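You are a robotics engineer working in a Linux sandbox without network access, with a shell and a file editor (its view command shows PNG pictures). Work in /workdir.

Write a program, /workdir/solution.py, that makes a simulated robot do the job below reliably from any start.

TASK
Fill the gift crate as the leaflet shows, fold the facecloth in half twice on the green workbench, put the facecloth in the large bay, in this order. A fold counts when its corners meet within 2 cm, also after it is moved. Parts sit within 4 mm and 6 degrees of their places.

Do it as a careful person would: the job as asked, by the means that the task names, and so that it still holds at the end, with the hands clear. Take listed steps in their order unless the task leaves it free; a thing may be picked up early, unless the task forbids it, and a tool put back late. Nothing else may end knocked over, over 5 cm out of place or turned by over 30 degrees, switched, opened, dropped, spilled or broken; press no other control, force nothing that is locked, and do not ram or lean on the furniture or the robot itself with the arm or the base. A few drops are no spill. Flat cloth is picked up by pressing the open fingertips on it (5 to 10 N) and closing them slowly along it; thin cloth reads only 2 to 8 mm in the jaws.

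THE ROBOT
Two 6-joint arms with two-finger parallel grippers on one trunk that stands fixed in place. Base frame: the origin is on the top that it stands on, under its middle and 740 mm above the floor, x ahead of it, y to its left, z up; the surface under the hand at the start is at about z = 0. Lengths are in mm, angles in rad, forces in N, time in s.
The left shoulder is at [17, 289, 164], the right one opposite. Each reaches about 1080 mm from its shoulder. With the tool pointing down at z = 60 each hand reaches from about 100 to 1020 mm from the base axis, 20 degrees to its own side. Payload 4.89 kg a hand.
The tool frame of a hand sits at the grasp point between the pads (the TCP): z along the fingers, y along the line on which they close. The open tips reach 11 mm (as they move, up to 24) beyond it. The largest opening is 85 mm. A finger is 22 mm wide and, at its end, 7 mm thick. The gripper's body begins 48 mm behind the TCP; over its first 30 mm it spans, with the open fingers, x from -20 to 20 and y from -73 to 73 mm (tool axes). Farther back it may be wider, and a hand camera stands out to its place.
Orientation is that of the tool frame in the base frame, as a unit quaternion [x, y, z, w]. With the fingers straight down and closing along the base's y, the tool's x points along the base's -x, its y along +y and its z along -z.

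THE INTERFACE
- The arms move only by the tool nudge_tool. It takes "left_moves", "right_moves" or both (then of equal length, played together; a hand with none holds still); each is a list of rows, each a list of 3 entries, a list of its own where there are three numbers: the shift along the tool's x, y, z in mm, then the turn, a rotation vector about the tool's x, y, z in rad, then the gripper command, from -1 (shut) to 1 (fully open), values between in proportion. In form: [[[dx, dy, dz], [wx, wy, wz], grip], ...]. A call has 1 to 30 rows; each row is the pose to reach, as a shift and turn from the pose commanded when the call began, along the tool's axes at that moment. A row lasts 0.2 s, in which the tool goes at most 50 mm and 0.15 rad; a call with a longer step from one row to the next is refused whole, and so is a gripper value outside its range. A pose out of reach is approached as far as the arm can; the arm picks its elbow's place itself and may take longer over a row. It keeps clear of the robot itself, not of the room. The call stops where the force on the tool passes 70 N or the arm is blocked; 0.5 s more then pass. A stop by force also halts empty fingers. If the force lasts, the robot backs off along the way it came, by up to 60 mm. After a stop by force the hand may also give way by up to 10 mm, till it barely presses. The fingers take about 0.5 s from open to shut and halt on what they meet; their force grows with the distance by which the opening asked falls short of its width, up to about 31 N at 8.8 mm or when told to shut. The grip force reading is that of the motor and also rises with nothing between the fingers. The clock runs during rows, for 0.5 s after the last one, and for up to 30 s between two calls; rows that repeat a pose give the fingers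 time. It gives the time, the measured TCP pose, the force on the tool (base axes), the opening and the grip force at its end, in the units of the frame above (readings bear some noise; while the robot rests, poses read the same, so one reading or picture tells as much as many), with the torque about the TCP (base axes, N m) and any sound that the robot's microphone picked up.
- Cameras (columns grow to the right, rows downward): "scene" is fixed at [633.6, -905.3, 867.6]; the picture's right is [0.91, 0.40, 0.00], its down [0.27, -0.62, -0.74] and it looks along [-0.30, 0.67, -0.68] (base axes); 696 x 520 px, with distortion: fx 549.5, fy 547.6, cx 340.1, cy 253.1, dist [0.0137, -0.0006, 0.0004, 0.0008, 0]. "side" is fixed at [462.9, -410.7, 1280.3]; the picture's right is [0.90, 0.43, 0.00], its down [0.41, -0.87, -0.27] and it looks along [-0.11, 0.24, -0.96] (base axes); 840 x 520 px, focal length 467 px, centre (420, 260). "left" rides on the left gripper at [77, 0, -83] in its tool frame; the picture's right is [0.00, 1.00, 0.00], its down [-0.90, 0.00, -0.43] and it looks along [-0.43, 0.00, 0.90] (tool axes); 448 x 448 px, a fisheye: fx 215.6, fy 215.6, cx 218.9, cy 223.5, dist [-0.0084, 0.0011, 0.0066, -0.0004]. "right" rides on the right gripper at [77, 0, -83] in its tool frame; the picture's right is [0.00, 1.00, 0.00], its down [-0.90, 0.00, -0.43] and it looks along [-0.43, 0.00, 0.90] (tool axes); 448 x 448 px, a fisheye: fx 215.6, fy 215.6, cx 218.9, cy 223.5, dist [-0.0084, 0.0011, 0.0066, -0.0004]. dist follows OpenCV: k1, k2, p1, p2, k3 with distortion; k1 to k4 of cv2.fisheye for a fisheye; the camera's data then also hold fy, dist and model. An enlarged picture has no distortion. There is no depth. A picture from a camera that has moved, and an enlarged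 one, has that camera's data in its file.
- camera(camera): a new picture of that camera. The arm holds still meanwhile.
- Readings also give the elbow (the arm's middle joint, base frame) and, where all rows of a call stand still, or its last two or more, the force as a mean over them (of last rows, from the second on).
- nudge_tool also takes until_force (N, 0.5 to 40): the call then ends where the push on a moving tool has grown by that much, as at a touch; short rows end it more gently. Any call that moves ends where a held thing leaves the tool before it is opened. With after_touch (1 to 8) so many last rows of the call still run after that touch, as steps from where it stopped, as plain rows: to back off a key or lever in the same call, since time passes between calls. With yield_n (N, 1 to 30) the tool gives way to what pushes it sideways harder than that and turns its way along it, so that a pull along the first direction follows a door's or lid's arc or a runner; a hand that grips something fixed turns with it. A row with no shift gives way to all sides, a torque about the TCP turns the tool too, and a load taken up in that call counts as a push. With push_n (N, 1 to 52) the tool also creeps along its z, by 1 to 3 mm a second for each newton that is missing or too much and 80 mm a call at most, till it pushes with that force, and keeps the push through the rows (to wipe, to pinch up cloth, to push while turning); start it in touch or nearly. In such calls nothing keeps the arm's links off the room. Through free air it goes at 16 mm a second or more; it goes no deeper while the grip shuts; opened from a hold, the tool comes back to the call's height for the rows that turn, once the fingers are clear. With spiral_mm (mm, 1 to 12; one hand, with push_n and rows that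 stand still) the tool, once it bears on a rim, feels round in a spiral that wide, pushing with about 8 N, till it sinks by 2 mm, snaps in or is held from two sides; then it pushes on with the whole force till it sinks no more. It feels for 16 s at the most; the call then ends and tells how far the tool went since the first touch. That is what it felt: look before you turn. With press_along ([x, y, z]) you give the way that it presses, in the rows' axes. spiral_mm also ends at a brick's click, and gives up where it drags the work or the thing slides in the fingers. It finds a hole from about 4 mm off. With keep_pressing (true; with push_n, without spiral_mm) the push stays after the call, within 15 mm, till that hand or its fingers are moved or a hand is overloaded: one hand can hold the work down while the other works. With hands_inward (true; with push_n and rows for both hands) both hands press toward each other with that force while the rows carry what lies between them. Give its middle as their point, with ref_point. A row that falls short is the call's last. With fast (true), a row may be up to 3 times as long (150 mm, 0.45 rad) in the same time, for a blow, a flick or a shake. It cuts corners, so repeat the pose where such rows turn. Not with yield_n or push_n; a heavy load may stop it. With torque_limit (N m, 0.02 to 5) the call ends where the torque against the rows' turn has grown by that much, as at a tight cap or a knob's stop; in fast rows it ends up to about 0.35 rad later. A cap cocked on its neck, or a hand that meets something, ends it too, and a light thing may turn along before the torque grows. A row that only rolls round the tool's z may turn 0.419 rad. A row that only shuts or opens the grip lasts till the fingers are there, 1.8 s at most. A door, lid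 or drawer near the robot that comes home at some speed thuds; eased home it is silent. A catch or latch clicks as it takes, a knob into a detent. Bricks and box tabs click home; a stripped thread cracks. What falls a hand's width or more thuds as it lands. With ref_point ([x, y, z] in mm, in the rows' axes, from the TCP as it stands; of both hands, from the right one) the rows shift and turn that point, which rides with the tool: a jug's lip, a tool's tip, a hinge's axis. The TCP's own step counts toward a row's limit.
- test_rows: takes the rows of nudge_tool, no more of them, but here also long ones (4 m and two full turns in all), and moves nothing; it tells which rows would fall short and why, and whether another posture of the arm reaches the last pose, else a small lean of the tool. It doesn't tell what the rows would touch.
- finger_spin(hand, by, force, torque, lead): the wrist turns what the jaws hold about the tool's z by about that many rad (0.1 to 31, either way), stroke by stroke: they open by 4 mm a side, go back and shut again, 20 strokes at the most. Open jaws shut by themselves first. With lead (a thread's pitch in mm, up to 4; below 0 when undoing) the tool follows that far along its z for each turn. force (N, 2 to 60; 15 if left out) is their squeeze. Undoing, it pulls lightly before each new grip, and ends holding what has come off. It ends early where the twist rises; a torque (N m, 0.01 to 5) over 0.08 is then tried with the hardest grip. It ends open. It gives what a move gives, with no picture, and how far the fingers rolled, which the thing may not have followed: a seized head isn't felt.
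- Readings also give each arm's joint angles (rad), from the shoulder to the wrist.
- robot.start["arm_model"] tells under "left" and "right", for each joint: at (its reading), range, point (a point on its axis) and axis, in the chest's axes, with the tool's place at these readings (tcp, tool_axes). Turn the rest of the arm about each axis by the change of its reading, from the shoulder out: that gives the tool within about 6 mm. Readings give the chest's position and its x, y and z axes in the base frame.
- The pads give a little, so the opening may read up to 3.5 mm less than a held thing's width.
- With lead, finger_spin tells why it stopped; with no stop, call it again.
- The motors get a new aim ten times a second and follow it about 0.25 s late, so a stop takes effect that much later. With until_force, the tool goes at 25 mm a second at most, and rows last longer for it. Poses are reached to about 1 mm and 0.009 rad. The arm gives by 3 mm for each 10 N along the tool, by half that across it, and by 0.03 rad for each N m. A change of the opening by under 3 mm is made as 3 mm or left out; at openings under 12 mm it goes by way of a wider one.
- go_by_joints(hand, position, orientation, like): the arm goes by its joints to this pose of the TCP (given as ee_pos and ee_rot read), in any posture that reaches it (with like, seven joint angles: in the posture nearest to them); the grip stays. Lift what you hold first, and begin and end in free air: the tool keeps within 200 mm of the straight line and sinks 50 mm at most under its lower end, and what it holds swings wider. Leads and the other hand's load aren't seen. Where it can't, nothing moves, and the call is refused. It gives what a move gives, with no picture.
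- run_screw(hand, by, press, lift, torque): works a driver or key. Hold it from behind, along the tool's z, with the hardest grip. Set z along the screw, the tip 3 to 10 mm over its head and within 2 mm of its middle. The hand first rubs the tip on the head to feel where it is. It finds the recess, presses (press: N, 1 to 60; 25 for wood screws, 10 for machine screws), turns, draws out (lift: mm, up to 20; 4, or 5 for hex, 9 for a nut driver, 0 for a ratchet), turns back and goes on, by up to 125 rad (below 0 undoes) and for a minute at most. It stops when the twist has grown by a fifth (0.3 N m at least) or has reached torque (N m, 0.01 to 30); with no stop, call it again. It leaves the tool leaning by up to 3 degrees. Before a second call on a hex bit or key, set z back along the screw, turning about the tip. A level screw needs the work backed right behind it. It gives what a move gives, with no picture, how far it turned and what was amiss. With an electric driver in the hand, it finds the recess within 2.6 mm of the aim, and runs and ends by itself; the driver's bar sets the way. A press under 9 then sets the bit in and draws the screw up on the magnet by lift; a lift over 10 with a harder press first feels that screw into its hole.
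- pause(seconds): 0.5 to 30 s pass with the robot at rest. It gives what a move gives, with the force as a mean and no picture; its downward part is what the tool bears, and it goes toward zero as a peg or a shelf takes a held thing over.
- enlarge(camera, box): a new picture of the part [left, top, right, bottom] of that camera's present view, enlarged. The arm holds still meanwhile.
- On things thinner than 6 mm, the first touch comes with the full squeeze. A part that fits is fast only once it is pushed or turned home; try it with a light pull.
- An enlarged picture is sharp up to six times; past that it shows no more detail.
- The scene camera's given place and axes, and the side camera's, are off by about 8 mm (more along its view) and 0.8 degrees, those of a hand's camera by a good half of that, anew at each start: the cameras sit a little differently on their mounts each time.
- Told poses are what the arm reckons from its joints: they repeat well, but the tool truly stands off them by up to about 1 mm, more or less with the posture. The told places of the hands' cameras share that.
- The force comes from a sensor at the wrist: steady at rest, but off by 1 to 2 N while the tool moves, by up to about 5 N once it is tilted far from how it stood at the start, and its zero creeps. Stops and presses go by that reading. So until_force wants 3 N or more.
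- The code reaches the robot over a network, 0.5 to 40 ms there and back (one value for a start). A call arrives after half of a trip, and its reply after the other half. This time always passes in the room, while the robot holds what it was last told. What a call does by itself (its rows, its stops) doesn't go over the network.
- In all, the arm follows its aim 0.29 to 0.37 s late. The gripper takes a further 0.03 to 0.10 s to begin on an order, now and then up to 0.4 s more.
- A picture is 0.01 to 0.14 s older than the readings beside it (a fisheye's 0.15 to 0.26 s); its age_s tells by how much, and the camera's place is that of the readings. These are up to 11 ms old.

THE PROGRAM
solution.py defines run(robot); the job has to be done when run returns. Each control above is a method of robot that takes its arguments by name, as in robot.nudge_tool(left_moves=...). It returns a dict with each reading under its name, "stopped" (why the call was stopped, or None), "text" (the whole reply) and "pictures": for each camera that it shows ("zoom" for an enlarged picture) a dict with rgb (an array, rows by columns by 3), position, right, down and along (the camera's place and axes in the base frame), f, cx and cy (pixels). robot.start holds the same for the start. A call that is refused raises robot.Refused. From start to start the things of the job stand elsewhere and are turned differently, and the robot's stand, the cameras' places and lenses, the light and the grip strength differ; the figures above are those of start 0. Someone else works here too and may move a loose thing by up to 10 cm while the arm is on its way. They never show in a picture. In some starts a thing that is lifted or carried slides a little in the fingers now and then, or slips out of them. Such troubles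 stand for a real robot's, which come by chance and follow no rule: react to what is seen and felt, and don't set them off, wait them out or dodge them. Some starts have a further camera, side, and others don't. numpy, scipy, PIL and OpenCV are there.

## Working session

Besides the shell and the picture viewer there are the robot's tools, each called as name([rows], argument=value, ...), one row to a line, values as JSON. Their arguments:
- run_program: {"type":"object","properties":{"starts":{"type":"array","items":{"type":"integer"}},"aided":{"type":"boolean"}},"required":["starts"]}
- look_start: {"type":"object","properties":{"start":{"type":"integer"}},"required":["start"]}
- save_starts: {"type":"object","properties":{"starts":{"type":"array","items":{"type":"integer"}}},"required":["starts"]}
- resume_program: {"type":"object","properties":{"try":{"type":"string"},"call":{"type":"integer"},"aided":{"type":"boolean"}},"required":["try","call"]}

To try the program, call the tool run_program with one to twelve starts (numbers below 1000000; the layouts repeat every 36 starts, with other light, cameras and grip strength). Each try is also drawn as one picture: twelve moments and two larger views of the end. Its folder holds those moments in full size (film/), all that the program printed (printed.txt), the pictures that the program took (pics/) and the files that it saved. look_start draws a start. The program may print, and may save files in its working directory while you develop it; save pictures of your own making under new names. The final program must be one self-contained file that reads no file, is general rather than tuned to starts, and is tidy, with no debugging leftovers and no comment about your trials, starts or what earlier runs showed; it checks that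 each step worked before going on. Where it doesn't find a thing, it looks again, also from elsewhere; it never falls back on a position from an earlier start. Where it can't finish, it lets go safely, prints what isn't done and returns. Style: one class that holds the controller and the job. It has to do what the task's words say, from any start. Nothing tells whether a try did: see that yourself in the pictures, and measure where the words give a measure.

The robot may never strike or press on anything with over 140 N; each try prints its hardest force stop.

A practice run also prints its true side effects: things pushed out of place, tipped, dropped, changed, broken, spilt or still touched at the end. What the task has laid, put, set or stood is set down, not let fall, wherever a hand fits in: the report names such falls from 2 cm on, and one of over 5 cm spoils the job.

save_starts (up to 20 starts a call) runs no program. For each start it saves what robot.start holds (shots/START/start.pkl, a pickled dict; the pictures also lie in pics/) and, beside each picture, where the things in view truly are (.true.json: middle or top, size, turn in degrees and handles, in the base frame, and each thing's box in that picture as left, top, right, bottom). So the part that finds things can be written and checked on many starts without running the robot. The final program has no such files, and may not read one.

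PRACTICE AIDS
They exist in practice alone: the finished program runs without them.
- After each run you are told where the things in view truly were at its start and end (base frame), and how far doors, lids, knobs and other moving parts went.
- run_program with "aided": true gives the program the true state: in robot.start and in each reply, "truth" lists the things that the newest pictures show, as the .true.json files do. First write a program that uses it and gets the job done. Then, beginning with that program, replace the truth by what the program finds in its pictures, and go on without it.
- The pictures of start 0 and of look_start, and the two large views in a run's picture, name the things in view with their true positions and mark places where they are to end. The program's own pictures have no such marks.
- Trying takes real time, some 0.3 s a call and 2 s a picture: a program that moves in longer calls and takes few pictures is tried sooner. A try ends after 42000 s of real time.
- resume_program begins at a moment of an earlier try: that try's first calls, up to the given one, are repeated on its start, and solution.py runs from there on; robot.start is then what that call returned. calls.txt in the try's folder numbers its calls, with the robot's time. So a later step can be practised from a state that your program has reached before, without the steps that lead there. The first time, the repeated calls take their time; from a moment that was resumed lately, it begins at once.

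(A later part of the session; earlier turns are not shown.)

```bash
cd /workdir; cat parts/00_head.py parts/10_motion.py
```

```text
"""Fill the gift crate, fold the facecloth in half twice and lay it in the large bay.

A pose is [x, y, z, lean_x, lean_y, yaw]: the tool points straight down, is turned by yaw
about the vertical and then leant by the level rotation vector (lean_x, lean_y).
Lengths are in mm, angles in rad, forces in N.
"""
import itertools

import cv2
import numpy as np
from scipy import ndimage
from scipy.optimize import least_squares
from scipy.spatial.distance import cdist
from scipy.spatial.transform import Rotation

HANDS = ("left", "right")
UP = np.array([0.0, 0.0, 1.0])
TOOL_DOWN = np.diag([-1.0, 1.0, -1.0])
FULL_GAP = 85.0

MOUNT_SLACK = (5.0, 5.0, 8.0, 0.01, 0.01, 0.01)
SLACK_FREE = (30.0, 30.0, 10.0, 0.2, 0.2, 0.4)
SLACK_NEAR = (5.0, 5.0, 3.0, 0.05, 0.05, 0.1)
SLACK_FIXED = (0.3, 0.3, 0.3, 0.003, 0.003, 0.003)
SLACK_LEVEL = (30.0, 30.0, 0.01, 1e-4, 1e-4, 0.3)
SLACK_RESTING = (10.0, 10.0, 0.2, 0.002, 0.002, 0.2)
SLACK_COARSE = (30.0, 30.0, 5.0, 0.01, 0.01, 0.3)

NAMES = {"long": "long divider", "short": "short divider", "pink": "pink bottle", "teal": "teal flask",
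         "orange": "orange bottle", "purple": "purple jar", "blue": "blue bottle"}

# Hue, its spread and the least saturation.
COLOURS = {"wood": (42.0, 12.5, 0.25), "brown": (20.0, 10.0, 0.28), "orange": (24.0, 9.0, 0.58),
           "bench": (132.0, 34.0, 0.08), "teal": (177.0, 11.0, 0.45), "blue": (218.0, 16.0, 0.4),
           "purple": (272.0, 20.0, 0.3), "pink": (342.0, 20.0, 0.18), "white": (0.0, 180.0, 0.0)}

BOARD_TOP = 8.0
CRATE_HALF = (126.0, 129.0, 20.0)
CRATE_FLOOR, SLOT_TOP, CRATE_RIM = 5.0, 36.5, 40.0
DIVIDERS = {"long": (122.5, 2.0, 18.0), "short": (22.5, 2.0, 18.0)}
# Radius, heights of shoulder and neck, radius of the cap, whole height.
BOTTLES = {"pink": (19.2, 52.0, 62.0, 10.1, 84.0), "teal": (20.0, 71.0, 79.0, 12.0, 96.0),
           "orange": (19.8, 59.5, 67.0, 16.7, 86.0), "purple": (20.5, 39.0, 41.5, 20.3, 56.0),
           "blue": (19.5, 52.0, 61.0, 13.8, 78.0)}
# The leaflet's steps: each part with its place in the crate, x towards the large bay, and its turn.
STEPS = ([("long", -72.0, 0.0, np.pi / 2)] + [("short", -97.0, y, 0.0) for y in (-75.0, -25.0, 25.0, 75.0)]
         + [(kind, -97.0, 50.0 * bay - 100.0, 0.0) for bay, kind in enumerate(("pink", "teal", "orange", "purple", "blue"))])
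LEAFLET_HALF = 210.0
LEAFLET_FACE = ((96.0, 2.0), (-45.0, 265.0))
CLOTH_SIDE = 300.0
# A pinch: the opening it starts with, and how far it lies from the side and from the held edge of the cloth.
PINCH_GAP, PINCH_ASIDE, PINCH_INSET = 50.0, 24.0, 46.0
P = dict(drag=25.0, gap1=64.0, push1=7.0, gap2=64.0, push2=14.0, tilt2=1.3, aid2=0.5, reach3=62.0, tilt3=0.26, gap3=78.0, push3=16.0, trim3=0.0)


class Job:
    """The controller of both arms and the job that they do."""

    def __init__(self, robot):
        self.robot = robot
        self.start = robot.start
        self.now = dict(robot.start)
        self.gap = {hand: FULL_GAP for hand in HANDS}
        self.mount = {hand: np.zeros(6) for hand in HANDS}
        self.lens = {hand: self.lens_in_tool(hand) for hand in HANDS}
        self.gain = {hand: np.ones(3) for hand in HANDS}
        self.held = {hand: None for hand in HANDS}
        self.things = {}
        self.bench = np.zeros((0, 2), np.float32)
        self.cloth = None
        self.lane = None
        self.seated = []
        self.tried = []
        self.obstacles = {"mast": self.rings([(z, 36.0) for z in np.arange(0.0, 1000.0, 40.0)])[::3]}

    # ------------------------------------------------------------------ geometry

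    @staticmethod
    def turn(vector):
        return Rotation.from_rotvec(vector).as_matrix()

    @staticmethod
    def unit(vector):
        vector = np.asarray(vector, float)
        return vector / max(np.linalg.norm(vector), 1e-9)

    @staticmethod
    def heading(angle):
        return np.array([np.cos(angle), np.sin(angle), 0.0])

    @staticmethod
    def bearing(vector):
        return float(np.arctan2(vector[1], vector[0]))

    @staticmethod
    def wrap(angle, near=0.0, period=2 * np.pi):
        return near + (angle - near + period / 2) % period - period / 2

    @staticmethod
    def at(point, z=None, yaw=0.0, lean=(0.0, 0.0)):
        """A pose at this point, or over it at the height z."""
        return np.array([point[0], point[1], point[2] if z is None else z, lean[0], lean[1], yaw], float)

    @staticmethod
    def shifted(pose, shift):
        return np.asarray(pose, float) + np.r_[shift, 0.0, 0.0, 0.0]

    def near(self, pose, other):
        """The same pose with its yaw changed by whole turns to that of another."""
        return self.at(pose, None, self.wrap(pose[5], other[5]), pose[3:5])

    def lean_to(self, way, angle):
        """The lean that swings the fingertips towards a level direction."""
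        return (np.cross(self.unit([way[0], way[1], 0.0]), UP) * angle)[:2]

    def axes(self, pose):
        return self.turn([pose[3], pose[4], 0.0]) @ self.turn([0.0, 0.0, pose[5]]) @ TOOL_DOWN

    def pose_of(self, hand, point, axes):
        """The pose with these tool axes, its yaw in the range that the wrist has there."""
        swing = np.cross(-UP, axes[:, 2])
        lean = self.unit(swing) * np.arctan2(np.linalg.norm(swing), -axes[2, 2])
        yaw = self.bearing((self.turn(-lean) @ axes @ TOOL_DOWN)[:, 0])
        return self.unwound(hand, self.at(point, None, yaw, lean))

    # ------------------------------------------------------------------ the arms' shape

    @staticmethod
    def other(hand):
        return HANDS[1 - HANDS.index(hand)]

    @staticmethod
    def base(hand):
        return np.array([60.0, 420.0 if hand == "left" else -420.0, 164.0])

    def outward(self, hand, point):
        """The heading of the arm that holds its tool upright at this point."""
        way = np.asarray(point[:2]) - self.base(hand)[:2]
        aside = np.arcsin(134.0 / max(np.linalg.norm(way), 134.0))
        return self.bearing(way) + (aside if hand == "left" else -aside)

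    def twist(self, hand, pose):
        """How far the wrist is rolled from the middle of its range, in the sense of the yaw."""
        axes = self.axes(pose)
        cross = np.cross(axes[:, 2], np.cross(UP, self.heading(self.outward(hand, pose[:3] - 242.0 * axes[:, 2]))))
        return -np.arctan2(cross @ axes[:, 1], -cross @ axes[:, 0])

    def unwound(self, hand, pose):
        """The same pose with its yaw changed by whole turns into the range of the wrist."""
        twist = self.twist(hand, pose)
        return self.at(pose, None, self.wrap(pose[5] - twist, self.outward(hand, pose)) + twist, pose[3:5])

    def posture(self, hand, pose):
        """Joint angles and link capsules of the elbow-up arm at a pose; None if out of reach."""
        side = 1.0 if hand == "right" else -1.0
        axes, base = self.axes(pose), self.base(hand)
        wrist = pose[:3] - 242.0 * axes[:, 2]
        if np.linalg.norm((wrist - base)[:2]) < 150.0:
            return None
        heading = self.outward(hand, wrist)
        ahead = self.heading(heading)
        inward = side * np.cross(UP, ahead)
        cross = side * np.cross(axes[:, 2], inward)
        if np.linalg.norm(cross) < 0.25:
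            return None
        cross = self.unit(cross)
        knuckle = wrist - 100.0 * cross
        forearm_end = knuckle - 127.0 * inward
        out, rise = (forearm_end - base) @ ahead, forearm_end[2] - base[2]
        span = np.hypot(out, rise)
        if not 170.0 < span < 795.0:
            return None
        shoulder_lean = np.arctan2(out, rise) - np.arccos((425.0**2 + span**2 - 392.0**2) / (850.0 * span))
        elbow_bend = np.pi - np.arccos((425.0**2 + 392.0**2 - span**2) / (850.0 * 392.0))
        pitch = shoulder_lean + elbow_bend - np.arctan2(cross @ ahead, cross[2]) + np.pi / 2
        bend = np.arccos(np.clip(axes[:, 2] @ inward, -1.0, 1.0))
        roll = side * np.arctan2(cross @ axes[:, 1], -cross @ axes[:, 0])
        joints = np.array([side * heading, shoulder_lean, 0.0, elbow_bend, pitch, bend, roll])
        limits = np.array(self.start["arm_model"][hand]["range"])
        if np.any((joints < limits[:, 0] + 0.03)[[0, 1, 3, 4, 5, 6]] | (joints > limits[:, 1] - 0.03)[[0, 1, 3, 4, 5, 6]]):
            return None
        shoulder = base + 138.0 * inward
        elbow = shoulder + 425.0 * (np.sin(shoulder_lean) * ahead + np.cos(shoulder_lean) * UP)
        camera = pose[:3] + axes @ [80.0, 0.0, -98.0]
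        links = [(shoulder, elbow, 52.0), (shoulder + 20.0 * inward, base, 62.0), (elbow + 9.0 * inward, elbow - 111.0 * inward, 57.0),
                 (elbow - 131.0 * inward, forearm_end, 41.0), (forearm_end - 20.0 * inward, knuckle + 5.0 * inward, 43.0),
                 (knuckle - 10.0 * cross, wrist + 10.0 * cross, 43.0), (wrist - 20.0 * axes[:, 2], pose[:3] - 115.0 * axes[:, 2], 42.0),
                 (camera, pose[:3] - 125.0 * axes[:, 2], 26.0)]
        return {"joints": joints, "links": links}

    @staticmethod
    def tip_reach(gap):
        """How far the fingertips stand beyond the TCP."""
        return float(np.interp(gap, [0, 20, 43, 60, 75, 85], [24.0, 24.0, 22.0, 19.0, 15.0, 11.0]))

    def hand_boxes(self, gap):
        """The gripper as boxes (middle, half size) in the tool frame."""
        tip, half = self.tip_reach(gap), gap / 2
        boxes = [((0.0, 0.0, -70.0), (20.0, 62.0 + 0.13 * gap, 22.0))]
        for side in (-1.0, 1.0):
            boxes.append(((0.0, side * (half + 3.75), tip - 19.0), (11.0, 3.75, 19.0)))
            boxes.append(((0.0, side * (half + 10.0), tip - 38.0), (14.0, 10.0, 10.0)))
            boxes.append(((0.0, side * (half + 17.0), tip - 58.0), (19.0, 20.0, 10.0)))
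        return boxes

    @staticmethod
    def link_distance(points, a, b):
        along = np.clip((points - a) @ (b - a) / ((b - a) @ (b - a)), 0.0, 1.0)
        return np.linalg.norm(points - a - along[:, None] * (b - a), axis=1)

    def arm_spheres(self, hand, pose, gap, fingers=True):
        """An arm with its gripper as spheres: rows of middle and radius."""
        posture = self.posture(hand, pose)
        links = posture["links"] if posture else []
        spheres = [np.c_[np.linspace(a, b, 2 + int(np.linalg.norm(b - a) / 30)), np.full(2 + int(np.linalg.norm(b - a) / 30), radius)]
                   for a, b, radius in links]
        for y, z, radius in ((gap / 2, 10.0, 14.0), (gap / 2 + 8.0, -20.0, 18.0), (gap / 4 + 28.0, -55.0, 26.0), (20.0, -90.0, 34.0))[0 if fingers else 2:]:
            spheres.append(np.c_[pose[:3] + np.array([[0.0, y, z], [0.0, -y, z]]) @ self.axes(pose).T, [radius] * 2])
        return np.concatenate(spheres)

    @staticmethod
    def spheres_apart(first, second):
        return float((cdist(first[:, :3], second[:, :3]) - first[:, 3:] - second[:, 3]).min())

    def arms_apart(self, poses, gap=FULL_GAP, fingers=True):
        return self.spheres_apart(*(self.arm_spheres(hand, poses[hand], gap, fingers) for hand in HANDS))

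    def clearance(self, hand, pose, gap=FULL_GAP, ignore=(), load=True, only_arm=False):
        """The least distance of arm, gripper and load from the known things and the bench top."""
        posture = self.posture(hand, pose)
        if posture is None:
            return -1000.0
        axes = self.axes(pose)
        least = min(min(a[2], b[2]) - radius for a, b, radius in posture["links"])
        clouds = [cloud for name, cloud in self.obstacles.items() if name not in ignore]
        points = np.concatenate(clouds) if clouds else np.full((1, 3), 1e4)
        for a, b, radius in posture["links"]:
            least = min(least, self.link_distance(points[points[:, 2] > min(a[2], b[2]) - radius - 100.0], a, b)
                        .min(initial=1e4) - radius)
        if only_arm:
            return float(least)
        local = (points[np.linalg.norm(points - pose[:3], axis=1) < 260.0] - pose[:3]) @ axes
        boxes = self.hand_boxes(gap)
        if load and self.held[hand]:
            corners = self.corners(self.held[hand])
            boxes.append(((corners.max(axis=0) + corners.min(axis=0)) / 2, np.ptp(corners, axis=0) / 2))
        for middle, half in boxes:
            beyond = np.abs(local - middle) - half
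            apart = np.linalg.norm(np.maximum(beyond, 0.0), axis=1) + np.minimum(beyond.max(axis=1), 0.0)
            least = min(least, apart.min(initial=1e4))
            if middle[2] < -25.0:
                least = min(least, pose[2] + axes[2] @ middle - np.abs(axes[2]) @ half)
        return float(least)

    def way_clearance(self, hand, path, gap, floor=-np.inf):
        """The least clearance along a path, from the things and from the other arm; it ends early under the floor."""
        other, least = self.other(hand), np.inf
        spheres = self.arm_spheres(other, self.pose(other), self.gap[other])
        for a, b in zip(path, path[1:]):
            for pose in np.linspace(a, b, 2 + int(np.linalg.norm((b - a) * [1, 1, 1, 200, 200, 100]) / 30))[1:]:
                apart = self.spheres_apart(self.arm_spheres(hand, pose, gap), spheres)
                least = min(least, self.clearance(hand, pose, gap), apart - 18.0)
                if least <= floor:
                    return least
        return least

    def ways(self, hand, here, goal):
        """Paths from one pose to another: up, across and down at first, then by ever other detours."""
        top = max(here[2], goal[2])
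        for pull, rise in sorted(itertools.product((0.0, 70.0, 140.0, -80.0), (0.0, 30.0, 70.0, 130.0, 210.0, 300.0)),
                                 key=lambda way: abs(way[0]) + way[1]):
            ends = [self.at(pose, min(top + rise, max(top, 480.0)), pose[5], pose[3:5]) for pose in (here, goal)]
            middle = (ends[0] + ends[1]) / 2
            middle = self.shifted(middle, pull * self.unit((self.base(hand) - middle[:3]) * [1, 1, 0]))
            if min(here[2], goal[2]) > 230.0 and not pull and not rise:
                yield [here, goal]
            yield [here, ends[0], middle, ends[1], goal]
        chance = np.random.default_rng(0)
        for spread in np.linspace(60.0, 220.0, 250):
            vias = [self.shifted(pose, chance.uniform(-spread, spread, 3) + 60.0 * UP) for pose in (here, goal)]
            yield [here, *(self.at(via, max(via[2], 160.0), via[5], via[3:5]) for via in vias), goal]

    def plan_way(self, hand, goal, gap):
        """The first of the ways that keeps clear, or else the clearest, and its clearance."""
        here, best = self.pose(hand), (-np.inf, [goal])
        wanted = min(28.0, self.clearance(hand, here, gap), self.way_clearance(hand, [goal, goal], gap)) - 4.0
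        for number, path in enumerate(self.ways(hand, here, goal)):
            least = self.way_clearance(hand, path, gap, best[0] + 1.0)
            if least > best[0] + 1.0:
                best = (least, [pose for before, pose in zip(path, path[1:]) if np.abs(pose - before).max() > 1e-6] or [goal])
            if best[0] >= wanted or (number >= 24 and best[0] > 12.0):
                break
        return best

    # ------------------------------------------------------------------ moving

    def call(self, name, **arguments):
        reply = getattr(self.robot, name)(**arguments)
        self.now.update(reply)
        return reply

    def tool(self, hand):
        """The measured place and axes of a tool."""
        return np.array(self.now[hand + "_ee_pos"], float), Rotation.from_quat(self.now[hand + "_ee_rot"]).as_matrix()

    def pose(self, hand):
        return self.pose_of(hand, *self.tool(hand))

    def opening(self, hand):
        return self.now[hand + "_finger_gap"]

    def row(self, hand, shift=(0.0, 0.0, 0.0), turn=(0.0, 0.0, 0.0)):
        return [[float(v) for v in shift], [float(v) for v in turn], float(2.0 * self.gap[hand] / FULL_GAP - 1.0)]

    def drive(self, paths, step=46.0, **options):
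        """Lead one or both hands through equally many poses. True if they got to the end."""
        paths = {hand: [np.asarray(pose, float) for pose in path] for hand, path in paths.items()}
        last = {hand: self.pose(hand) for hand in paths}
        for _ in range(40):
            last = {hand: self.near(self.pose(hand), last[hand]) for hand in paths}
            origin = {hand: self.tool(hand) for hand in paths}
            rows = {hand: [] for hand in paths}
            first = next(iter(paths))
            while paths[first] and len(rows[first]) < 30:
                ways = {hand: path[0] - last[hand] for hand, path in paths.items()}
                count = max(1, int(np.ceil(max(max(np.linalg.norm(way[:3]) / step,
                                                   (np.linalg.norm(way[3:5]) + abs(way[5])) / min(0.135, step / 110))
                                               for way in ways.values()))))
                for hand, (place, axes) in origin.items():
                    last[hand] = last[hand] + ways[hand] / count
                    turn = Rotation.from_matrix(axes.T @ self.axes(last[hand])).as_rotvec()
                    rows[hand].append(self.row(hand, axes.T @ (last[hand][:3] - place), turn))
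                    if count == 1:
                        paths[hand].pop(0)
                if max(np.linalg.norm(made[-1][1]) for made in rows.values()) > 2.3:
                    break
            if self.call("nudge_tool", **{hand + "_moves": made for hand, made in rows.items()}, **options)["stopped"]:
                return False
            if any(np.linalg.norm(self.tool(hand)[0] - last[hand][:3]) > 12.0 for hand in paths):
                self.now["stopped"] = "it cannot get there"
                return False
            if not paths[first]:
                return True
        return False

    def move(self, hand, *path, gap=None, **options):
        if gap is not None:
            self.gap[hand] = float(gap)
        return self.drive({hand: path}, **options)

    def set_gap(self, hands, gap, rows=1, **options):
        """Open or shut one or both grippers where they stand; more rows make it slower."""
        moves = {}
        for hand in [hands] if isinstance(hands, str) else hands:
            moves[hand + "_moves"] = []
            for between in np.linspace(self.gap[hand], gap, rows + 1)[1:]:
                self.gap[hand] = float(between)
                moves[hand + "_moves"].append(self.row(hand))
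        return self.call("nudge_tool", **moves, **options)

    def go(self, hand, *path, **options):
        if not self.move(hand, *path, **options):
            raise RuntimeError(f"the {hand} arm was stopped: {self.now['stopped']}")

    def go_exactly(self, hand, goal, **options):
        for _ in range(3):
            self.go(hand, goal, **options)
            if np.abs((self.pose(hand) - goal) * [1, 1, 0.5, 60, 60, 120]).max() < 0.15:
                break

    def travel(self, hand, goal, gap=None):
        """Go to a pose by a way that keeps clear of everything known; an empty other hand makes room."""
        goal = self.unwound(hand, goal)
        widest = max(self.gap[hand], gap or 0.0)
        least, path = self.plan_way(hand, goal, widest)
        if least < 10.0 and not self.held[self.other(hand)] and not self.parked(self.other(hand)) and not self.parked(hand, goal):
            self.park(self.other(hand))
            least, path = self.plan_way(hand, goal, widest)
        if least < -4.0:
            raise RuntimeError(f"no clear way for the {hand} arm")
        self.go(hand, *path, gap=gap, step=36.0 if self.held[hand] else 46.0)

    def home(self, hand):
        """A pose out of the way: as far to the arm's own side as the things there allow."""
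        side = 1.0 if hand == "left" else -1.0
        poses = [self.at(self.base(hand) + 430.0 * self.heading(-side * angle), 420.0) for angle in (-0.1, 0.1, 0.3, 0.5, 0.7)]
        return max(poses, key=lambda pose: min(self.clearance(hand, pose, only_arm=True), 35.0))

    def parked(self, hand, pose=None):
        return np.linalg.norm((self.pose(hand) if pose is None else pose)[:3] - self.home(hand)[:3]) < 30.0

    def park(self, hand):
        if not self.parked(hand):
            self.travel(hand, self.home(hand))

    def right_arms(self):
        """Bring an arm that stands in another posture into the one with the elbow up."""
        for hand in HANDS:
            posture = self.posture(hand, self.pose(hand))
            if posture is None or np.abs(posture["joints"] - self.now[hand + "_joint angles"]).max() > 0.4:
                self.call("go_by_joints", hand=hand, position=self.home(hand)[:3].tolist(), orientation=[0, 1, 0, 0],
                          like=self.posture(hand, self.home(hand))["joints"].tolist())
```

```bash
cd /workdir; cat parts/40_cloth.py
```

```text
    # ------------------------------------------------------------------ seeing the cloth

    def find_cloth(self):
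        """The middle of the cloth, searched for from one place after another."""
        for eye in ((480.0, 330.0), (560.0, 150.0), (420.0, 520.0), (520.0, -80.0)):
            self.travel("left", self.over("left", eye, 540.0, 0.0, 0.3), gap=FULL_GAP)
            view = self.look("left")
            self.widen_bench(view)
            for pixels in self.blobs(view, "pink", 7000.0, 150000.0):
                return self.on_level(view, pixels.mean(axis=0), 10.0) * [1.0, 1.0, 0.0]
        raise RuntimeError("the facecloth was not found")

    def cloth_outline(self, view, level):
        """The outline of the cloth on a level, anticlockwise in steps of 2 mm; None unless the view shows all of it."""
        pink = cv2.resize(self.shade(view, "pink"), None, fx=2, fy=2, interpolation=cv2.INTER_LINEAR) > 0.5
        contours = cv2.findContours(cv2.morphologyEx(pink.astype(np.uint8), cv2.MORPH_OPEN, np.ones((3, 3))),
                                    cv2.RETR_EXTERNAL, cv2.CHAIN_APPROX_NONE)[0]
        if not contours:
            return None
        outline = self.on_level(view, (max(contours, key=cv2.contourArea)[:, 0] - 0.5) / 2, level)
        area = cv2.contourArea(outline[:, :2].astype(np.float32), True)
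        if abs(area) < 7000.0 or not self.visible(view, outline).all():
            return None
        outline = ndimage.gaussian_filter1d(outline[::int(np.sign(area))], 1.5, axis=0, mode="wrap") * [1.0, 1.0, 0.0]
        closed = np.r_[outline, outline[:1]]
        run = np.r_[0.0, np.cumsum(np.linalg.norm(np.diff(closed, axis=0), axis=1))]
        return np.stack([np.interp(np.arange(0.0, run[-1], 2.0), run, column) for column in closed.T], axis=1)

    def see_cloth(self, half=230.0, level=4.0):
        """Look at the cloth from above and give its outline."""
        for _ in range(4):
            middle = self.find_cloth() if self.cloth is None else self.cloth
            eyes = [middle + [x, 0.0, z] for z in (500.0, 440.0) for x in (0.0, -60.0, 60.0, -120.0)]
            views = self.look_from("left", eyes, self.patch(middle, half, half), 0.0)
            outline = self.cloth_outline(views[0], level) if views else None
            self.cloth = None if outline is None else (outline.min(axis=0) + outline.max(axis=0)) / 2
            if outline is not None and np.linalg.norm(self.cloth - middle) < 70.0:
                return outline
            half = 270.0
        raise RuntimeError("the facecloth cannot be made out")

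    def tip(self, outline, index):
        """An outline at one of its places: the lines to both sides, and how much it looks like a corner of the cloth."""
        sides, crookedness = {}, 0.0
        for sense in (1, -1):
            points = outline[(index + sense * np.arange(3, 24)) % len(outline)]
            way = np.linalg.svd(points - points.mean(axis=0), full_matrices=False)[2][0]
            sides[sense] = way * np.sign(way @ (points[-1] - points[0]))
            crookedness += np.std(points @ np.cross(UP, way))
        angle = (self.bearing(sides[-1]) - self.bearing(sides[1])) % (2 * np.pi)
        return {"index": index, "point": outline[index], "sides": sides, "angle": angle,
                "merit": -abs(angle - np.pi / 2) - 0.3 * crookedness}

    @staticmethod
    def inner_angles(outline):
        angles = 0.0
        for steps in (6, 14):
            ahead, behind = np.roll(outline, -steps, axis=0) - outline, np.roll(outline, steps, axis=0) - outline
            angles = angles + (np.arctan2(behind[:, 1], behind[:, 0]) - np.arctan2(ahead[:, 1], ahead[:, 0])) % (2 * np.pi) / 2
        return angles

    def cloth_tips(self, outline):
        """The pointed places of an outline, the likeliest corner first."""
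        angles = self.inner_angles(outline)
        indices = np.flatnonzero((angles == ndimage.minimum_filter1d(angles, 21, mode="wrap")) & (angles < 2.45))
        return sorted((self.tip(outline, index) for index in indices), key=lambda tip: -tip["merit"])

    def neighbours(self, outline):
        """Pairs of places that may be the two ends of one edge, the likeliest first; the outline runs from the one to the other.

        A hem that lies free is as long as the cloth is wide, and has no notch where other folds come over it.
        """
        tips, pairs, notches = self.cloth_tips(outline), [], np.maximum(self.inner_angles(outline) - np.pi - 0.2, 0.0)
        ends = list(itertools.permutations(tips, 2))
        ends += [(tip, self.tip(outline, (tip["index"] + sense * 125) % len(outline)))[::sense] for tip in tips[:2] for sense in (1, -1)]
        for first, second in ends:
            steps = np.arange(1 + (second["index"] - first["index"]) % len(outline))
            if 130.0 < np.linalg.norm(second["point"] - first["point"]) < CLOTH_SIDE + 25.0:
                worse, better = sorted((first["merit"], second["merit"]))
                pairs.append((0.7 * worse + 1.5 * better - abs(2.0 * len(steps) - CLOTH_SIDE) / 70.0
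                              - 2.0 * notches[(first["index"] + steps) % len(outline)].max(), first, second))
        return [pair[1:] for pair in sorted(pairs, key=lambda pair: -pair[0])]

    @staticmethod
    def rectangle(outline):
        """The places where an outline comes nearest to the corners of its bounding rectangle, and how well it fills them."""
        points = outline[:, :2].astype(np.float32)
        frame = cv2.minAreaRect(points)
        indices = np.sort(cdist(cv2.boxPoints(frame), points).argmin(axis=1))
        return indices, cv2.contourArea(points) / np.prod(frame[1])

    # ------------------------------------------------------------------ handling the cloth with both hands

    def pinch_place(self, tip, sense):
        """Where the fingers pinch near a tip, and the way along the held edge, which leaves the tip in this sense."""
        along = tip["sides"][sense]
        inward = self.turn(UP * sense * np.arctan2(PINCH_INSET, PINCH_ASIDE) * min(tip["angle"] / (np.pi / 2), 1.0)) @ along
        return tip["point"] + np.hypot(PINCH_ASIDE, PINCH_INSET) * inward, along

    def pinch_pose(self, hand, place, along, lean, tilt, flip=0):
        """The pose with the shut fingertips at a place, closing across a way, leant and then tilted."""
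        axes = self.turn([*tilt, 0.0]) @ self.axes(self.at(place, None, self.bearing(along) + flip * np.pi, lean))
        return self.pose_of(hand, place - self.tip_reach(0.0) * axes[:, 2], axes)

    def leans(self, hand, place, along, free):
        """The leans that a hand may take: to pinch, or where its tilt is not free, only such as keep its fingertips level."""
        leans = [np.zeros(2)] + [self.lean_to(along, angle) for angle in (0.15, -0.15, 0.3, -0.3, 0.45, -0.45, 0.6, -0.6)]
        if free and place[2] > 50.0:
            leans += [self.lean_to(place - self.base(hand), angle) for angle in (0.15, 0.3, 0.45, 0.6)]
        if free and place[2] > 0.0:
            leans += [lean + self.lean_to(np.cross(UP, along), tilt) for lean in leans[:7] for tilt in (0.25, -0.25)]
        return leans

    def stance(self, places, flips):
        """Poses of the hands for these places, ways and tilts, leant as little as will do; None if no lean helps."""
        options = [[(lean @ lean, hand, self.pinch_pose(hand, place, along, lean, tilt, flips[hand]), {}) for lean in self.leans(hand, place, along, not tilt.any())]
                   for hand, (place, along, tilt) in places.items()]
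        for choice in sorted(itertools.product(*options), key=lambda choice: sum(option[0] for option in choice)):
            for _, hand, pose, known in choice:
                if not known:
                    known.update(clear=self.clearance(hand, pose, PINCH_GAP - 8.0) > 5.0, arm=self.arm_spheres(hand, pose, PINCH_GAP))
            if all(option[3]["clear"] for option in choice) and (len(choice) < 2 or self.spheres_apart(choice[0][3]["arm"], choice[1][3]["arm"]) > 32.0):
                return {hand: pose for _, hand, pose, _ in choice}
        return None

    def stances(self, stations, flips):
        """The stances at a row of stations; None unless they and the ways between them are clear."""
        found = []
        for places in stations:
            found.append(self.stance(places, flips))
            if found[-1] is None:
                return None
        for before, after in zip(found, found[1:]):
            if any(abs(after[hand][5] - pose[5]) > np.pi for hand, pose in before.items()):
                return None
            for share in (0.25, 0.5, 0.75):
                poses = {hand: pose + share * (after[hand] - pose) for hand, pose in before.items()}
                if (min(self.clearance(hand, pose, PINCH_GAP - 8.0) for hand, pose in poses.items()) < 2.0
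                        or (len(poses) > 1 and self.arms_apart(poses, PINCH_GAP) < 24.0)):
                    return None
        return found

    def edge(self, corners):
        """The edge from one corner to the next, as its middle and heading; ahead of it, to its left, lies the cloth."""
        return np.r_[(corners[0][:2] + corners[1][:2]) / 2, self.bearing(corners[1] - corners[0])]

    def by_edge(self, edge, along=0.0, ahead=0.0, height=0.0):
        return np.r_[edge[:2], height] + along * self.heading(edge[2]) + ahead * self.heading(edge[2] + np.pi / 2)

    def moved_edge(self, edge, along=0.0, ahead=0.0, turn=0.0):
        return np.r_[self.by_edge(edge, along, ahead)[:2], edge[2] + turn]

    def blend(self, first, second, share):
        return first + share * (np.r_[second[:2], self.wrap(second[2], first[2])] - first)

    def station(self, offsets, edge, ahead, height, tilt=0.0):
        """The places of hands at these offsets along an edge, so far ahead of it and above it, with the fingertips swung ahead by the tilts."""
        return {hand: (self.by_edge(edge, offset, ahead, height), -np.copysign(1.0, offset) * self.heading(edge[2]),
                       self.lean_to(self.heading(edge[2] + np.pi / 2), angle))
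                for (hand, offset), angle in zip(offsets.items(), np.broadcast_to(tilt, len(offsets)))}

    def plan_lead(self, stations):
        """Stances for a row of stations, with the hands turned whichever way round leans them least; None if there are none."""
        plans = [self.stances(stations, dict(zip(stations[0], flips))) for flips in itertools.product((0, 1), repeat=len(stations[0]))]
        return min(filter(None, plans), default=None,
                   key=lambda stances: sum(np.linalg.norm(pose[3:5]) for stance in stances for pose in stance.values()))

    def station_room(self, places):
        """The room of both arms at a station, with the leans that suit best."""
        options = []
        for hand, (place, along, tilt) in places.items():
            poses = {lean: self.pinch_pose(hand, place, along, self.lean_to(along, lean), tilt) for lean in (0.0, 0.2, 0.45)}
            options.append([(self.clearance(hand, pose, PINCH_GAP), lean, self.arm_spheres(hand, pose, PINCH_GAP)) for lean, pose in poses.items()])
        return max(min(left[0], right[0], self.spheres_apart(left[2], right[2]) - 25.0) - 10.0 * (left[1] + right[1])
                   if min(left[0], right[0]) > -50.0 else -100.0 for left, right in itertools.product(*options))

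    def bench_free(self, line, depth):
        """How much bare bench lies around cloth of this depth that is laid ahead of a line."""
        others = np.r_[self.obstacles["crate"][::3], self.obstacles["leaflet"][:29], self.rings([(0.0, 110.0)]) + self.base("left")]
        half, axes, middle = np.array([CLOTH_SIDE / 2, depth / 2]), self.turn(UP * line[2]), self.by_edge(line, 0.0, depth / 2)
        return min(self.bench_room(middle + self.patch(0.0, *half) @ axes.T), (np.abs((others - middle) @ axes)[:, :2] - half).max(axis=1).min())

    def lane_station(self, lane, width, along, height):
        """Both hands across a lane, the right one near its edge."""
        return self.station({"left": width, "right": -0.0}, self.moved_edge(lane, along, PINCH_ASIDE, np.pi / 2), 0.0, height)

    def choose_lane(self):
        """The line on the left of the crate beside which the cloth can lie flat with the most room for both arms."""
        options = []
        for x, angle in itertools.product(np.arange(380.0, 560.0, 20.0), (0.0, -0.2, -0.4, -0.6, -0.8)):
            lanes = [np.array([x, self.things["crate"]["place"][1] + y, angle]) for y in np.arange(130.0, 340.0, 5.0)]
            for lane in [lane for lane in lanes if self.bench_free(lane, CLOTH_SIDE) > 15.0][:7:3]:
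                room = min(self.bench_free(lane, CLOTH_SIDE) - 10.0, 25.0)
                for along, height in ((115.0, 0.0), (-115.0, 0.0), (175.0, 280.0), (-175.0, 280.0), (-115.0, 90.0)):
                    room = min(room, self.station_room(self.lane_station(lane, CLOTH_SIDE - 2 * PINCH_ASIDE, along, height))) if room > -15.0 else room
                options.append((room - np.linalg.norm(lane[:2] - self.base("right")[:2]) / 40.0, lane))
        if not options:
            raise RuntimeError("there is no room on the bench to fold the facecloth")
        return max(options, key=lambda option: option[0])[1]

    def lead(self, stances, step=22.0):
        paths = {hand: [self.pose(hand)] for hand in stances[0]}
        for stance, (hand, path) in itertools.product(stances, paths.items()):
            path.append(self.near(stance[hand], path[-1]))
        if not self.drive({hand: path[1:] for hand, path in paths.items()}, step=step):
            raise RuntimeError(f"the arms were stopped: {self.now['stopped']}")

    def carry(self, stances, step=22.0):
        self.lead(stances, step)
        if any(self.opening(hand) < 1.0 for hand in stances[0]):
            raise RuntimeError("the fingers do not hold the facecloth")

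    def moved(self, stance, shift):
        return {hand: self.shifted(pose, shift) for hand, pose in stance.items()}

    def come_over(self, high, gap):
        for hand in high:
            self.travel(hand, high[hand], gap=gap)

    def touch(self, low):
        """Bring the open fingertips down on the cloth."""
        self.lead([self.moved(low, UP * 30.0)], 30.0)
        for hand, pose in low.items():
            self.move(hand, self.near(self.shifted(pose, -UP * 12.0), self.pose(hand)), step=4.0, until_force=4.0)

    def pinch(self, low, push):
        """Press the open fingertips on the cloth and shut them slowly."""
        self.touch(low)
        self.set_gap(list(low), 0.0, rows=5, push_n=push)

    def work_jaws(self, hands, gap, still, push):
        """Open or shut the fingers slowly while they press on the cloth; the finger on one side stays where it is."""
        moves, first = {hand + "_moves": [] for hand in hands}, dict(self.gap)
        for share, hand in itertools.product(np.arange(-3, 13) / 8, hands):
            self.gap[hand] = first[hand] + (gap - first[hand]) * float(np.clip(share - 0.125, 0.0, 1.0))
            shift = np.sign(self.tool(hand)[1][:, 1] @ still) * (first[hand] - gap) / 2
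            moves[hand + "_moves"].append(self.row(hand, (0.0, np.clip(share, 0.0, 1.0) * shift, 0.0)))
        if self.call("nudge_tool", **moves, push_n=push)["stopped"]:
            self.set_gap(hands, gap, rows=2)

    def rise(self, hands):
        self.lead([{hand: self.shifted(self.pose(hand), UP * rise) for hand in hands} for rise in (30.0, 110.0)], 25.0)

    def stand_by(self):
        """Take the right arm out of the view of the cloth."""
        self.park("right")

    def spread_path(self, width, sense):
        """Stations that hang the cloth over one end of the lane, draw it down along that and set the held edge down outward."""
        length = CLOTH_SIDE - PINCH_INSET - PINCH_GAP / 2
        path = ((-25.0, length + 50.0), (-20.0, length + 8.0), (0.42 * length, 0.8 * length), (0.75 * length, 0.52 * length),
                (length - 12.0, 55.0), (length + 2.0, 30.0), (length - 12.0, 15.0), (length + 13.0, 0.0))
        return [self.lane_station(self.lane, width, sense * (along - CLOTH_SIDE / 2 - 12.0), height) for along, height in path]

    def spread(self, outline):
        """Lift the cloth by what seems an edge, pull that straight, draw the cloth down in the lane and smooth the pinched pleats out."""
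        across = self.heading(self.lane[2] + np.pi / 2)
        for first, second in self.neighbours(outline)[:4]:
            places = (self.pinch_place(first, 1), self.pinch_place(second, -1))
            width, sense = np.linalg.norm(places[0][0] - places[1][0]), 1 if (places[1][0] - places[0][0]) @ across > 0.0 else -1
            grips = dict(zip(HANDS[::-sense], places))
            start = [{hand: (grips[hand][0] + UP * height, grips[hand][1], np.zeros(2)) for hand in HANDS} for height in (0.0, 90.0)]
            stances = self.plan_lead(start + self.spread_path(width, sense))
            if stances:
                break
        else:
            raise RuntimeError("the hands cannot both reach the facecloth")
        self.come_over(stances[1], PINCH_GAP)
        self.pinch(stances[0], 7.0)
        self.carry(stances[1:2])
        self.carry(stances[2:3])
        pose = self.pose("left")
        self.move("left", self.shifted(pose, (380.0 - width) * across), step=5.0, until_force=4.0)
        wider = self.pose("left")[:3] - pose[:3] - 6.0 * across
        stances = [dict(stance, left=self.shifted(stance["left"], wider)) for stance in stances[2:-1]]
        self.lead(stances[:-2])
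        self.lead(stances[-2:], 10.0)
        forward = sense * self.heading(self.lane[2])
        self.work_jaws(HANDS, PINCH_GAP + 2.0, -forward, 7.0)
        self.drive({hand: [self.shifted(self.pose(hand), P["drag"] * forward)] for hand in HANDS}, step=7.0, push_n=4.0)
        self.rise(HANDS)
        self.cloth = self.by_edge(self.lane, 0.0, CLOTH_SIDE / 2)

    def corner_near(self, view, guess, outward, level=4.0):
        """The outermost point of the cloth in a level direction, near a guess; None if no corner is seen there."""
        span = np.arange(-55.0, 56.0)
        points = guess + np.stack(np.broadcast_arrays(span[:, None], span[None, :], level), axis=-1)
        pink = ndimage.binary_opening(self.sample(self.shade(view, "pink"), self.project(view, points)) > 0.5, np.ones((3, 3)))
        if not 0.02 < pink.mean() < 0.75:
            return None
        corner = points[pink][np.argsort(points[pink] @ outward)[-8:]].mean(axis=0) * [1.0, 1.0, 0.0]
        return corner if np.abs(corner - guess).max() < 50.0 and self.visible(view, corner + self.patch(0.0, 8.0, 8.0)).all() else None

    def see_ends(self, hands, ends, level):
        """The ends of an edge of the cloth, as these hands see them near the places where they are expected."""
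        edge, seen = self.edge(ends), []
        for hand, end, sign in zip(hands, ends, (-1.0, 1.0)):
            found = self.corner_near(self.look(hand, end, 60.0), end, self.by_edge(edge, sign, -1.0) - self.by_edge(edge), level)
            seen.append(end if found is None else found)
        self.report("ends", ends, seen)
        if np.linalg.norm(np.subtract(seen, ends), axis=1).max() > 20.0:
            raise RuntimeError("the facecloth does not lie as it did")
        return np.array(seen)

    def scoop(self, low, high, ends, gap, push):
        """Take an edge by its faces: the inner fingertip holds the cloth down while the outer one turns the edge up against it."""
        forward = self.heading(self.edge(ends)[2] + np.pi / 2)
        low, high = [{hand: self.shifted(pose, -self.axes(pose)[:, 1] * np.copysign(gap / 2, self.axes(pose)[:, 1] @ forward))
                      for hand, pose in stance.items()} for stance in (low, high)]
        self.come_over(high, gap)
        self.see_ends([min(low, key=lambda hand: np.linalg.norm(low[hand][:3] - end)) for end in ends], ends, 15.0)
        self.touch(low)
        self.work_jaws(list(low), 0.0, forward, push)

    def lay_down(self, stances, way, gap=34.0):
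        """Set a held edge down, open the fingers and draw them off in the way that the edge is to fall."""
        self.carry(stances, 12.0)
        self.set_gap(list(stances[0]), gap, rows=3)
        self.lead([{hand: self.shifted(self.pose(hand), out * way + rise * UP) for hand in stances[0]} for out, rise in ((22.0, 14.0), (26.0, 90.0))], 16.0)

    def plan_fold(self, corners, line, gap, tilts, low):
        """Stances that pinch the cloth in the middle of two opposite edges, lift it till its halves hang together, and draw them down from a line.

        The left hand takes the edge between the first two corners. Layers shift against each other by as much as they are bent,
        so the hands tilt towards the way that the cloth will lie.
        """
        middles = (corners[0] + corners[1]) / 2, (corners[2] + corners[3]) / 2
        half, length = np.linalg.norm(middles[1] - middles[0]) / 2 - PINCH_ASIDE, CLOTH_SIDE / 2 - gap / 2 + 5.0
        side, tilts = np.sign(self.heading(line[2]) @ self.heading(self.lane[2] + 1.2)), -np.array(tilts)
        crease, offsets = self.edge(middles[::-int(side)]), {"left": side * half, "right": -side * half}
        path = [(crease, 0.0, 0.0), (crease, 0.0, 90.0), (crease, 0.0, length + 35.0), (self.blend(crease, line, 0.5), 0.0, length + 45.0, tilts / 2),
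                (line, -15.0, length + 45.0, tilts), (line, -10.0, length + 12.0, tilts), (line, 0.42 * length, 0.8 * length, tilts),
                (line, 0.8 * length, 66.0, tilts), (line, length + 2.0, low, np.maximum(0.7 * tilts, -0.8))]
        return self.plan_lead([self.station(offsets, *stop) for stop in path])

    def fold(self, corners, stances, gap, push, level):
        self.come_over(stances[1], gap)
        low = {}
        for hand, ends in zip(HANDS, (corners[:2], corners[2:])):
            low[hand] = self.shifted(stances[0][hand], np.mean(self.see_ends((hand, hand), ends, level) - ends, axis=0))
        self.pinch(low, push)
        self.carry([self.moved(low, UP * 90.0)], 16.0)
        self.carry(stances[2:3], 16.0)
        self.carry(stances[3:5], 16.0)
        self.carry(stances[5:7], 14.0)
        self.carry(stances[7:], 14.0)
        self.set_gap(HANDS, 22.0 + 2.5 * level, rows=3)
        self.lead([{hand: self.shifted(self.backed(self.pose(hand), back), UP * rise) for hand in HANDS} for back, rise in ((35.0, 0.0), (45.0, 70.0))], 16.0)

    def ahead_of(self, line, width, depth):
        """The corners of cloth that lies ahead of a line, from the edge on that line on."""
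        return np.array([self.by_edge(line, along * width / 2, ahead * depth) for along, ahead in ((-1, 0), (1, 0), (1, 1), (-1, 1))])

    def plan_first_fold(self, corners):
        """Stances for the first fold, and the line of its hems; these come to lie where the left hand can take them for the second."""
        for tilt, along, turn in itertools.product((0.8, 0.6, 0.4), (50.0, 10.0), (0.4, 0.8, 0.0)):
            lines = (self.moved_edge(self.moved_edge(self.lane, along, ahead, np.pi / 2 + turn), 0.0, -CLOTH_SIDE / 4) for ahead in range(150, 260, 10))
            line = next((line for line in lines if self.bench_free(line, CLOTH_SIDE / 2) > 14.0), None)
            stances = line is not None and self.plan_fold(corners, line, P["gap1"], (tilt, tilt), 20.0)
            if stances and self.plan_second_fold(self.ahead_of(line, CLOTH_SIDE, CLOTH_SIDE / 2)):
                return stances, line
        return None

    def plan_second_fold(self, corners):
        """Stances for the second fold, and the line of its ends. Only the tilt of the hand at the hems bears on the corners."""
        for tilts, along, turn in itertools.product(((P["tilt2"], P["aid2"]), (P["tilt2"], 0.0), (1.1, 0.0), (0.8, 0.0)), (-110.0, -60.0, -150.0), (0.0, 0.4)):
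            line = self.moved_edge(self.lane, along, 110.0, turn - np.pi / 2)
            stances = self.plan_fold(corners, line, P["gap2"], tilts, 26.0)
            if stances:
                return stances, line
        return None

    def plan_put_away(self, corners):
        """Stances that lift the folded cloth by the crease between its first two corners and draw it down into the large bay."""
        crate, start, reach, tilt = self.things["crate"], self.edge(corners), P["reach3"], P["tilt3"]
        end = np.r_[self.placed(crate, [106.0, 0.0, 0.0])[:2], self.bearing(crate["axes"][:, 1])]
        hanging, half = CLOTH_SIDE / 2 - reach + CRATE_FLOOR, np.linalg.norm(corners[1] - corners[0]) / 2 - PINCH_ASIDE
        path = [(start, reach, 0.0, tilt), (start, reach, 90.0, tilt), (start, reach + 10.0, 70.0, tilt), (start, reach + 40.0, hanging + 80.0),
                (self.blend(start, end, 0.5), 110.0, hanging + 90.0), (end, 140.0, hanging + 90.0), (end, 145.0, hanging + 30.0, tilt), (end, 95.0, hanging - 14.0, tilt + P["trim3"]),
                (end, reach + 14.0, 62.0, tilt + P["trim3"]), (end, reach, CRATE_FLOOR + 23.0, tilt)]
        for offsets in ({"left": half, "right": -half}, {"left": 0.0}):
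            stances = self.plan_lead([self.station(offsets, *stop) for stop in path])
            if stances:
                return stances
        raise RuntimeError("the hands cannot take the facecloth to the crate")

    def put_away(self, corners):
        crate, stances = self.things["crate"], self.plan_put_away(corners)
        self.scoop(*stances[:2], corners[:2], P["gap3"], P["push3"])
        self.carry(stances[2:3], 16.0)
        self.carry(stances[3:6], 16.0)
        self.carry(stances[6:7], 12.0)
        self.carry(stances[7:9], 12.0)
        self.lay_down(stances[9:], crate["axes"][:, 0] * 0.5, 44.0)
        self.cloth = self.placed(crate, [27.0, 0.0, 0.0])
```

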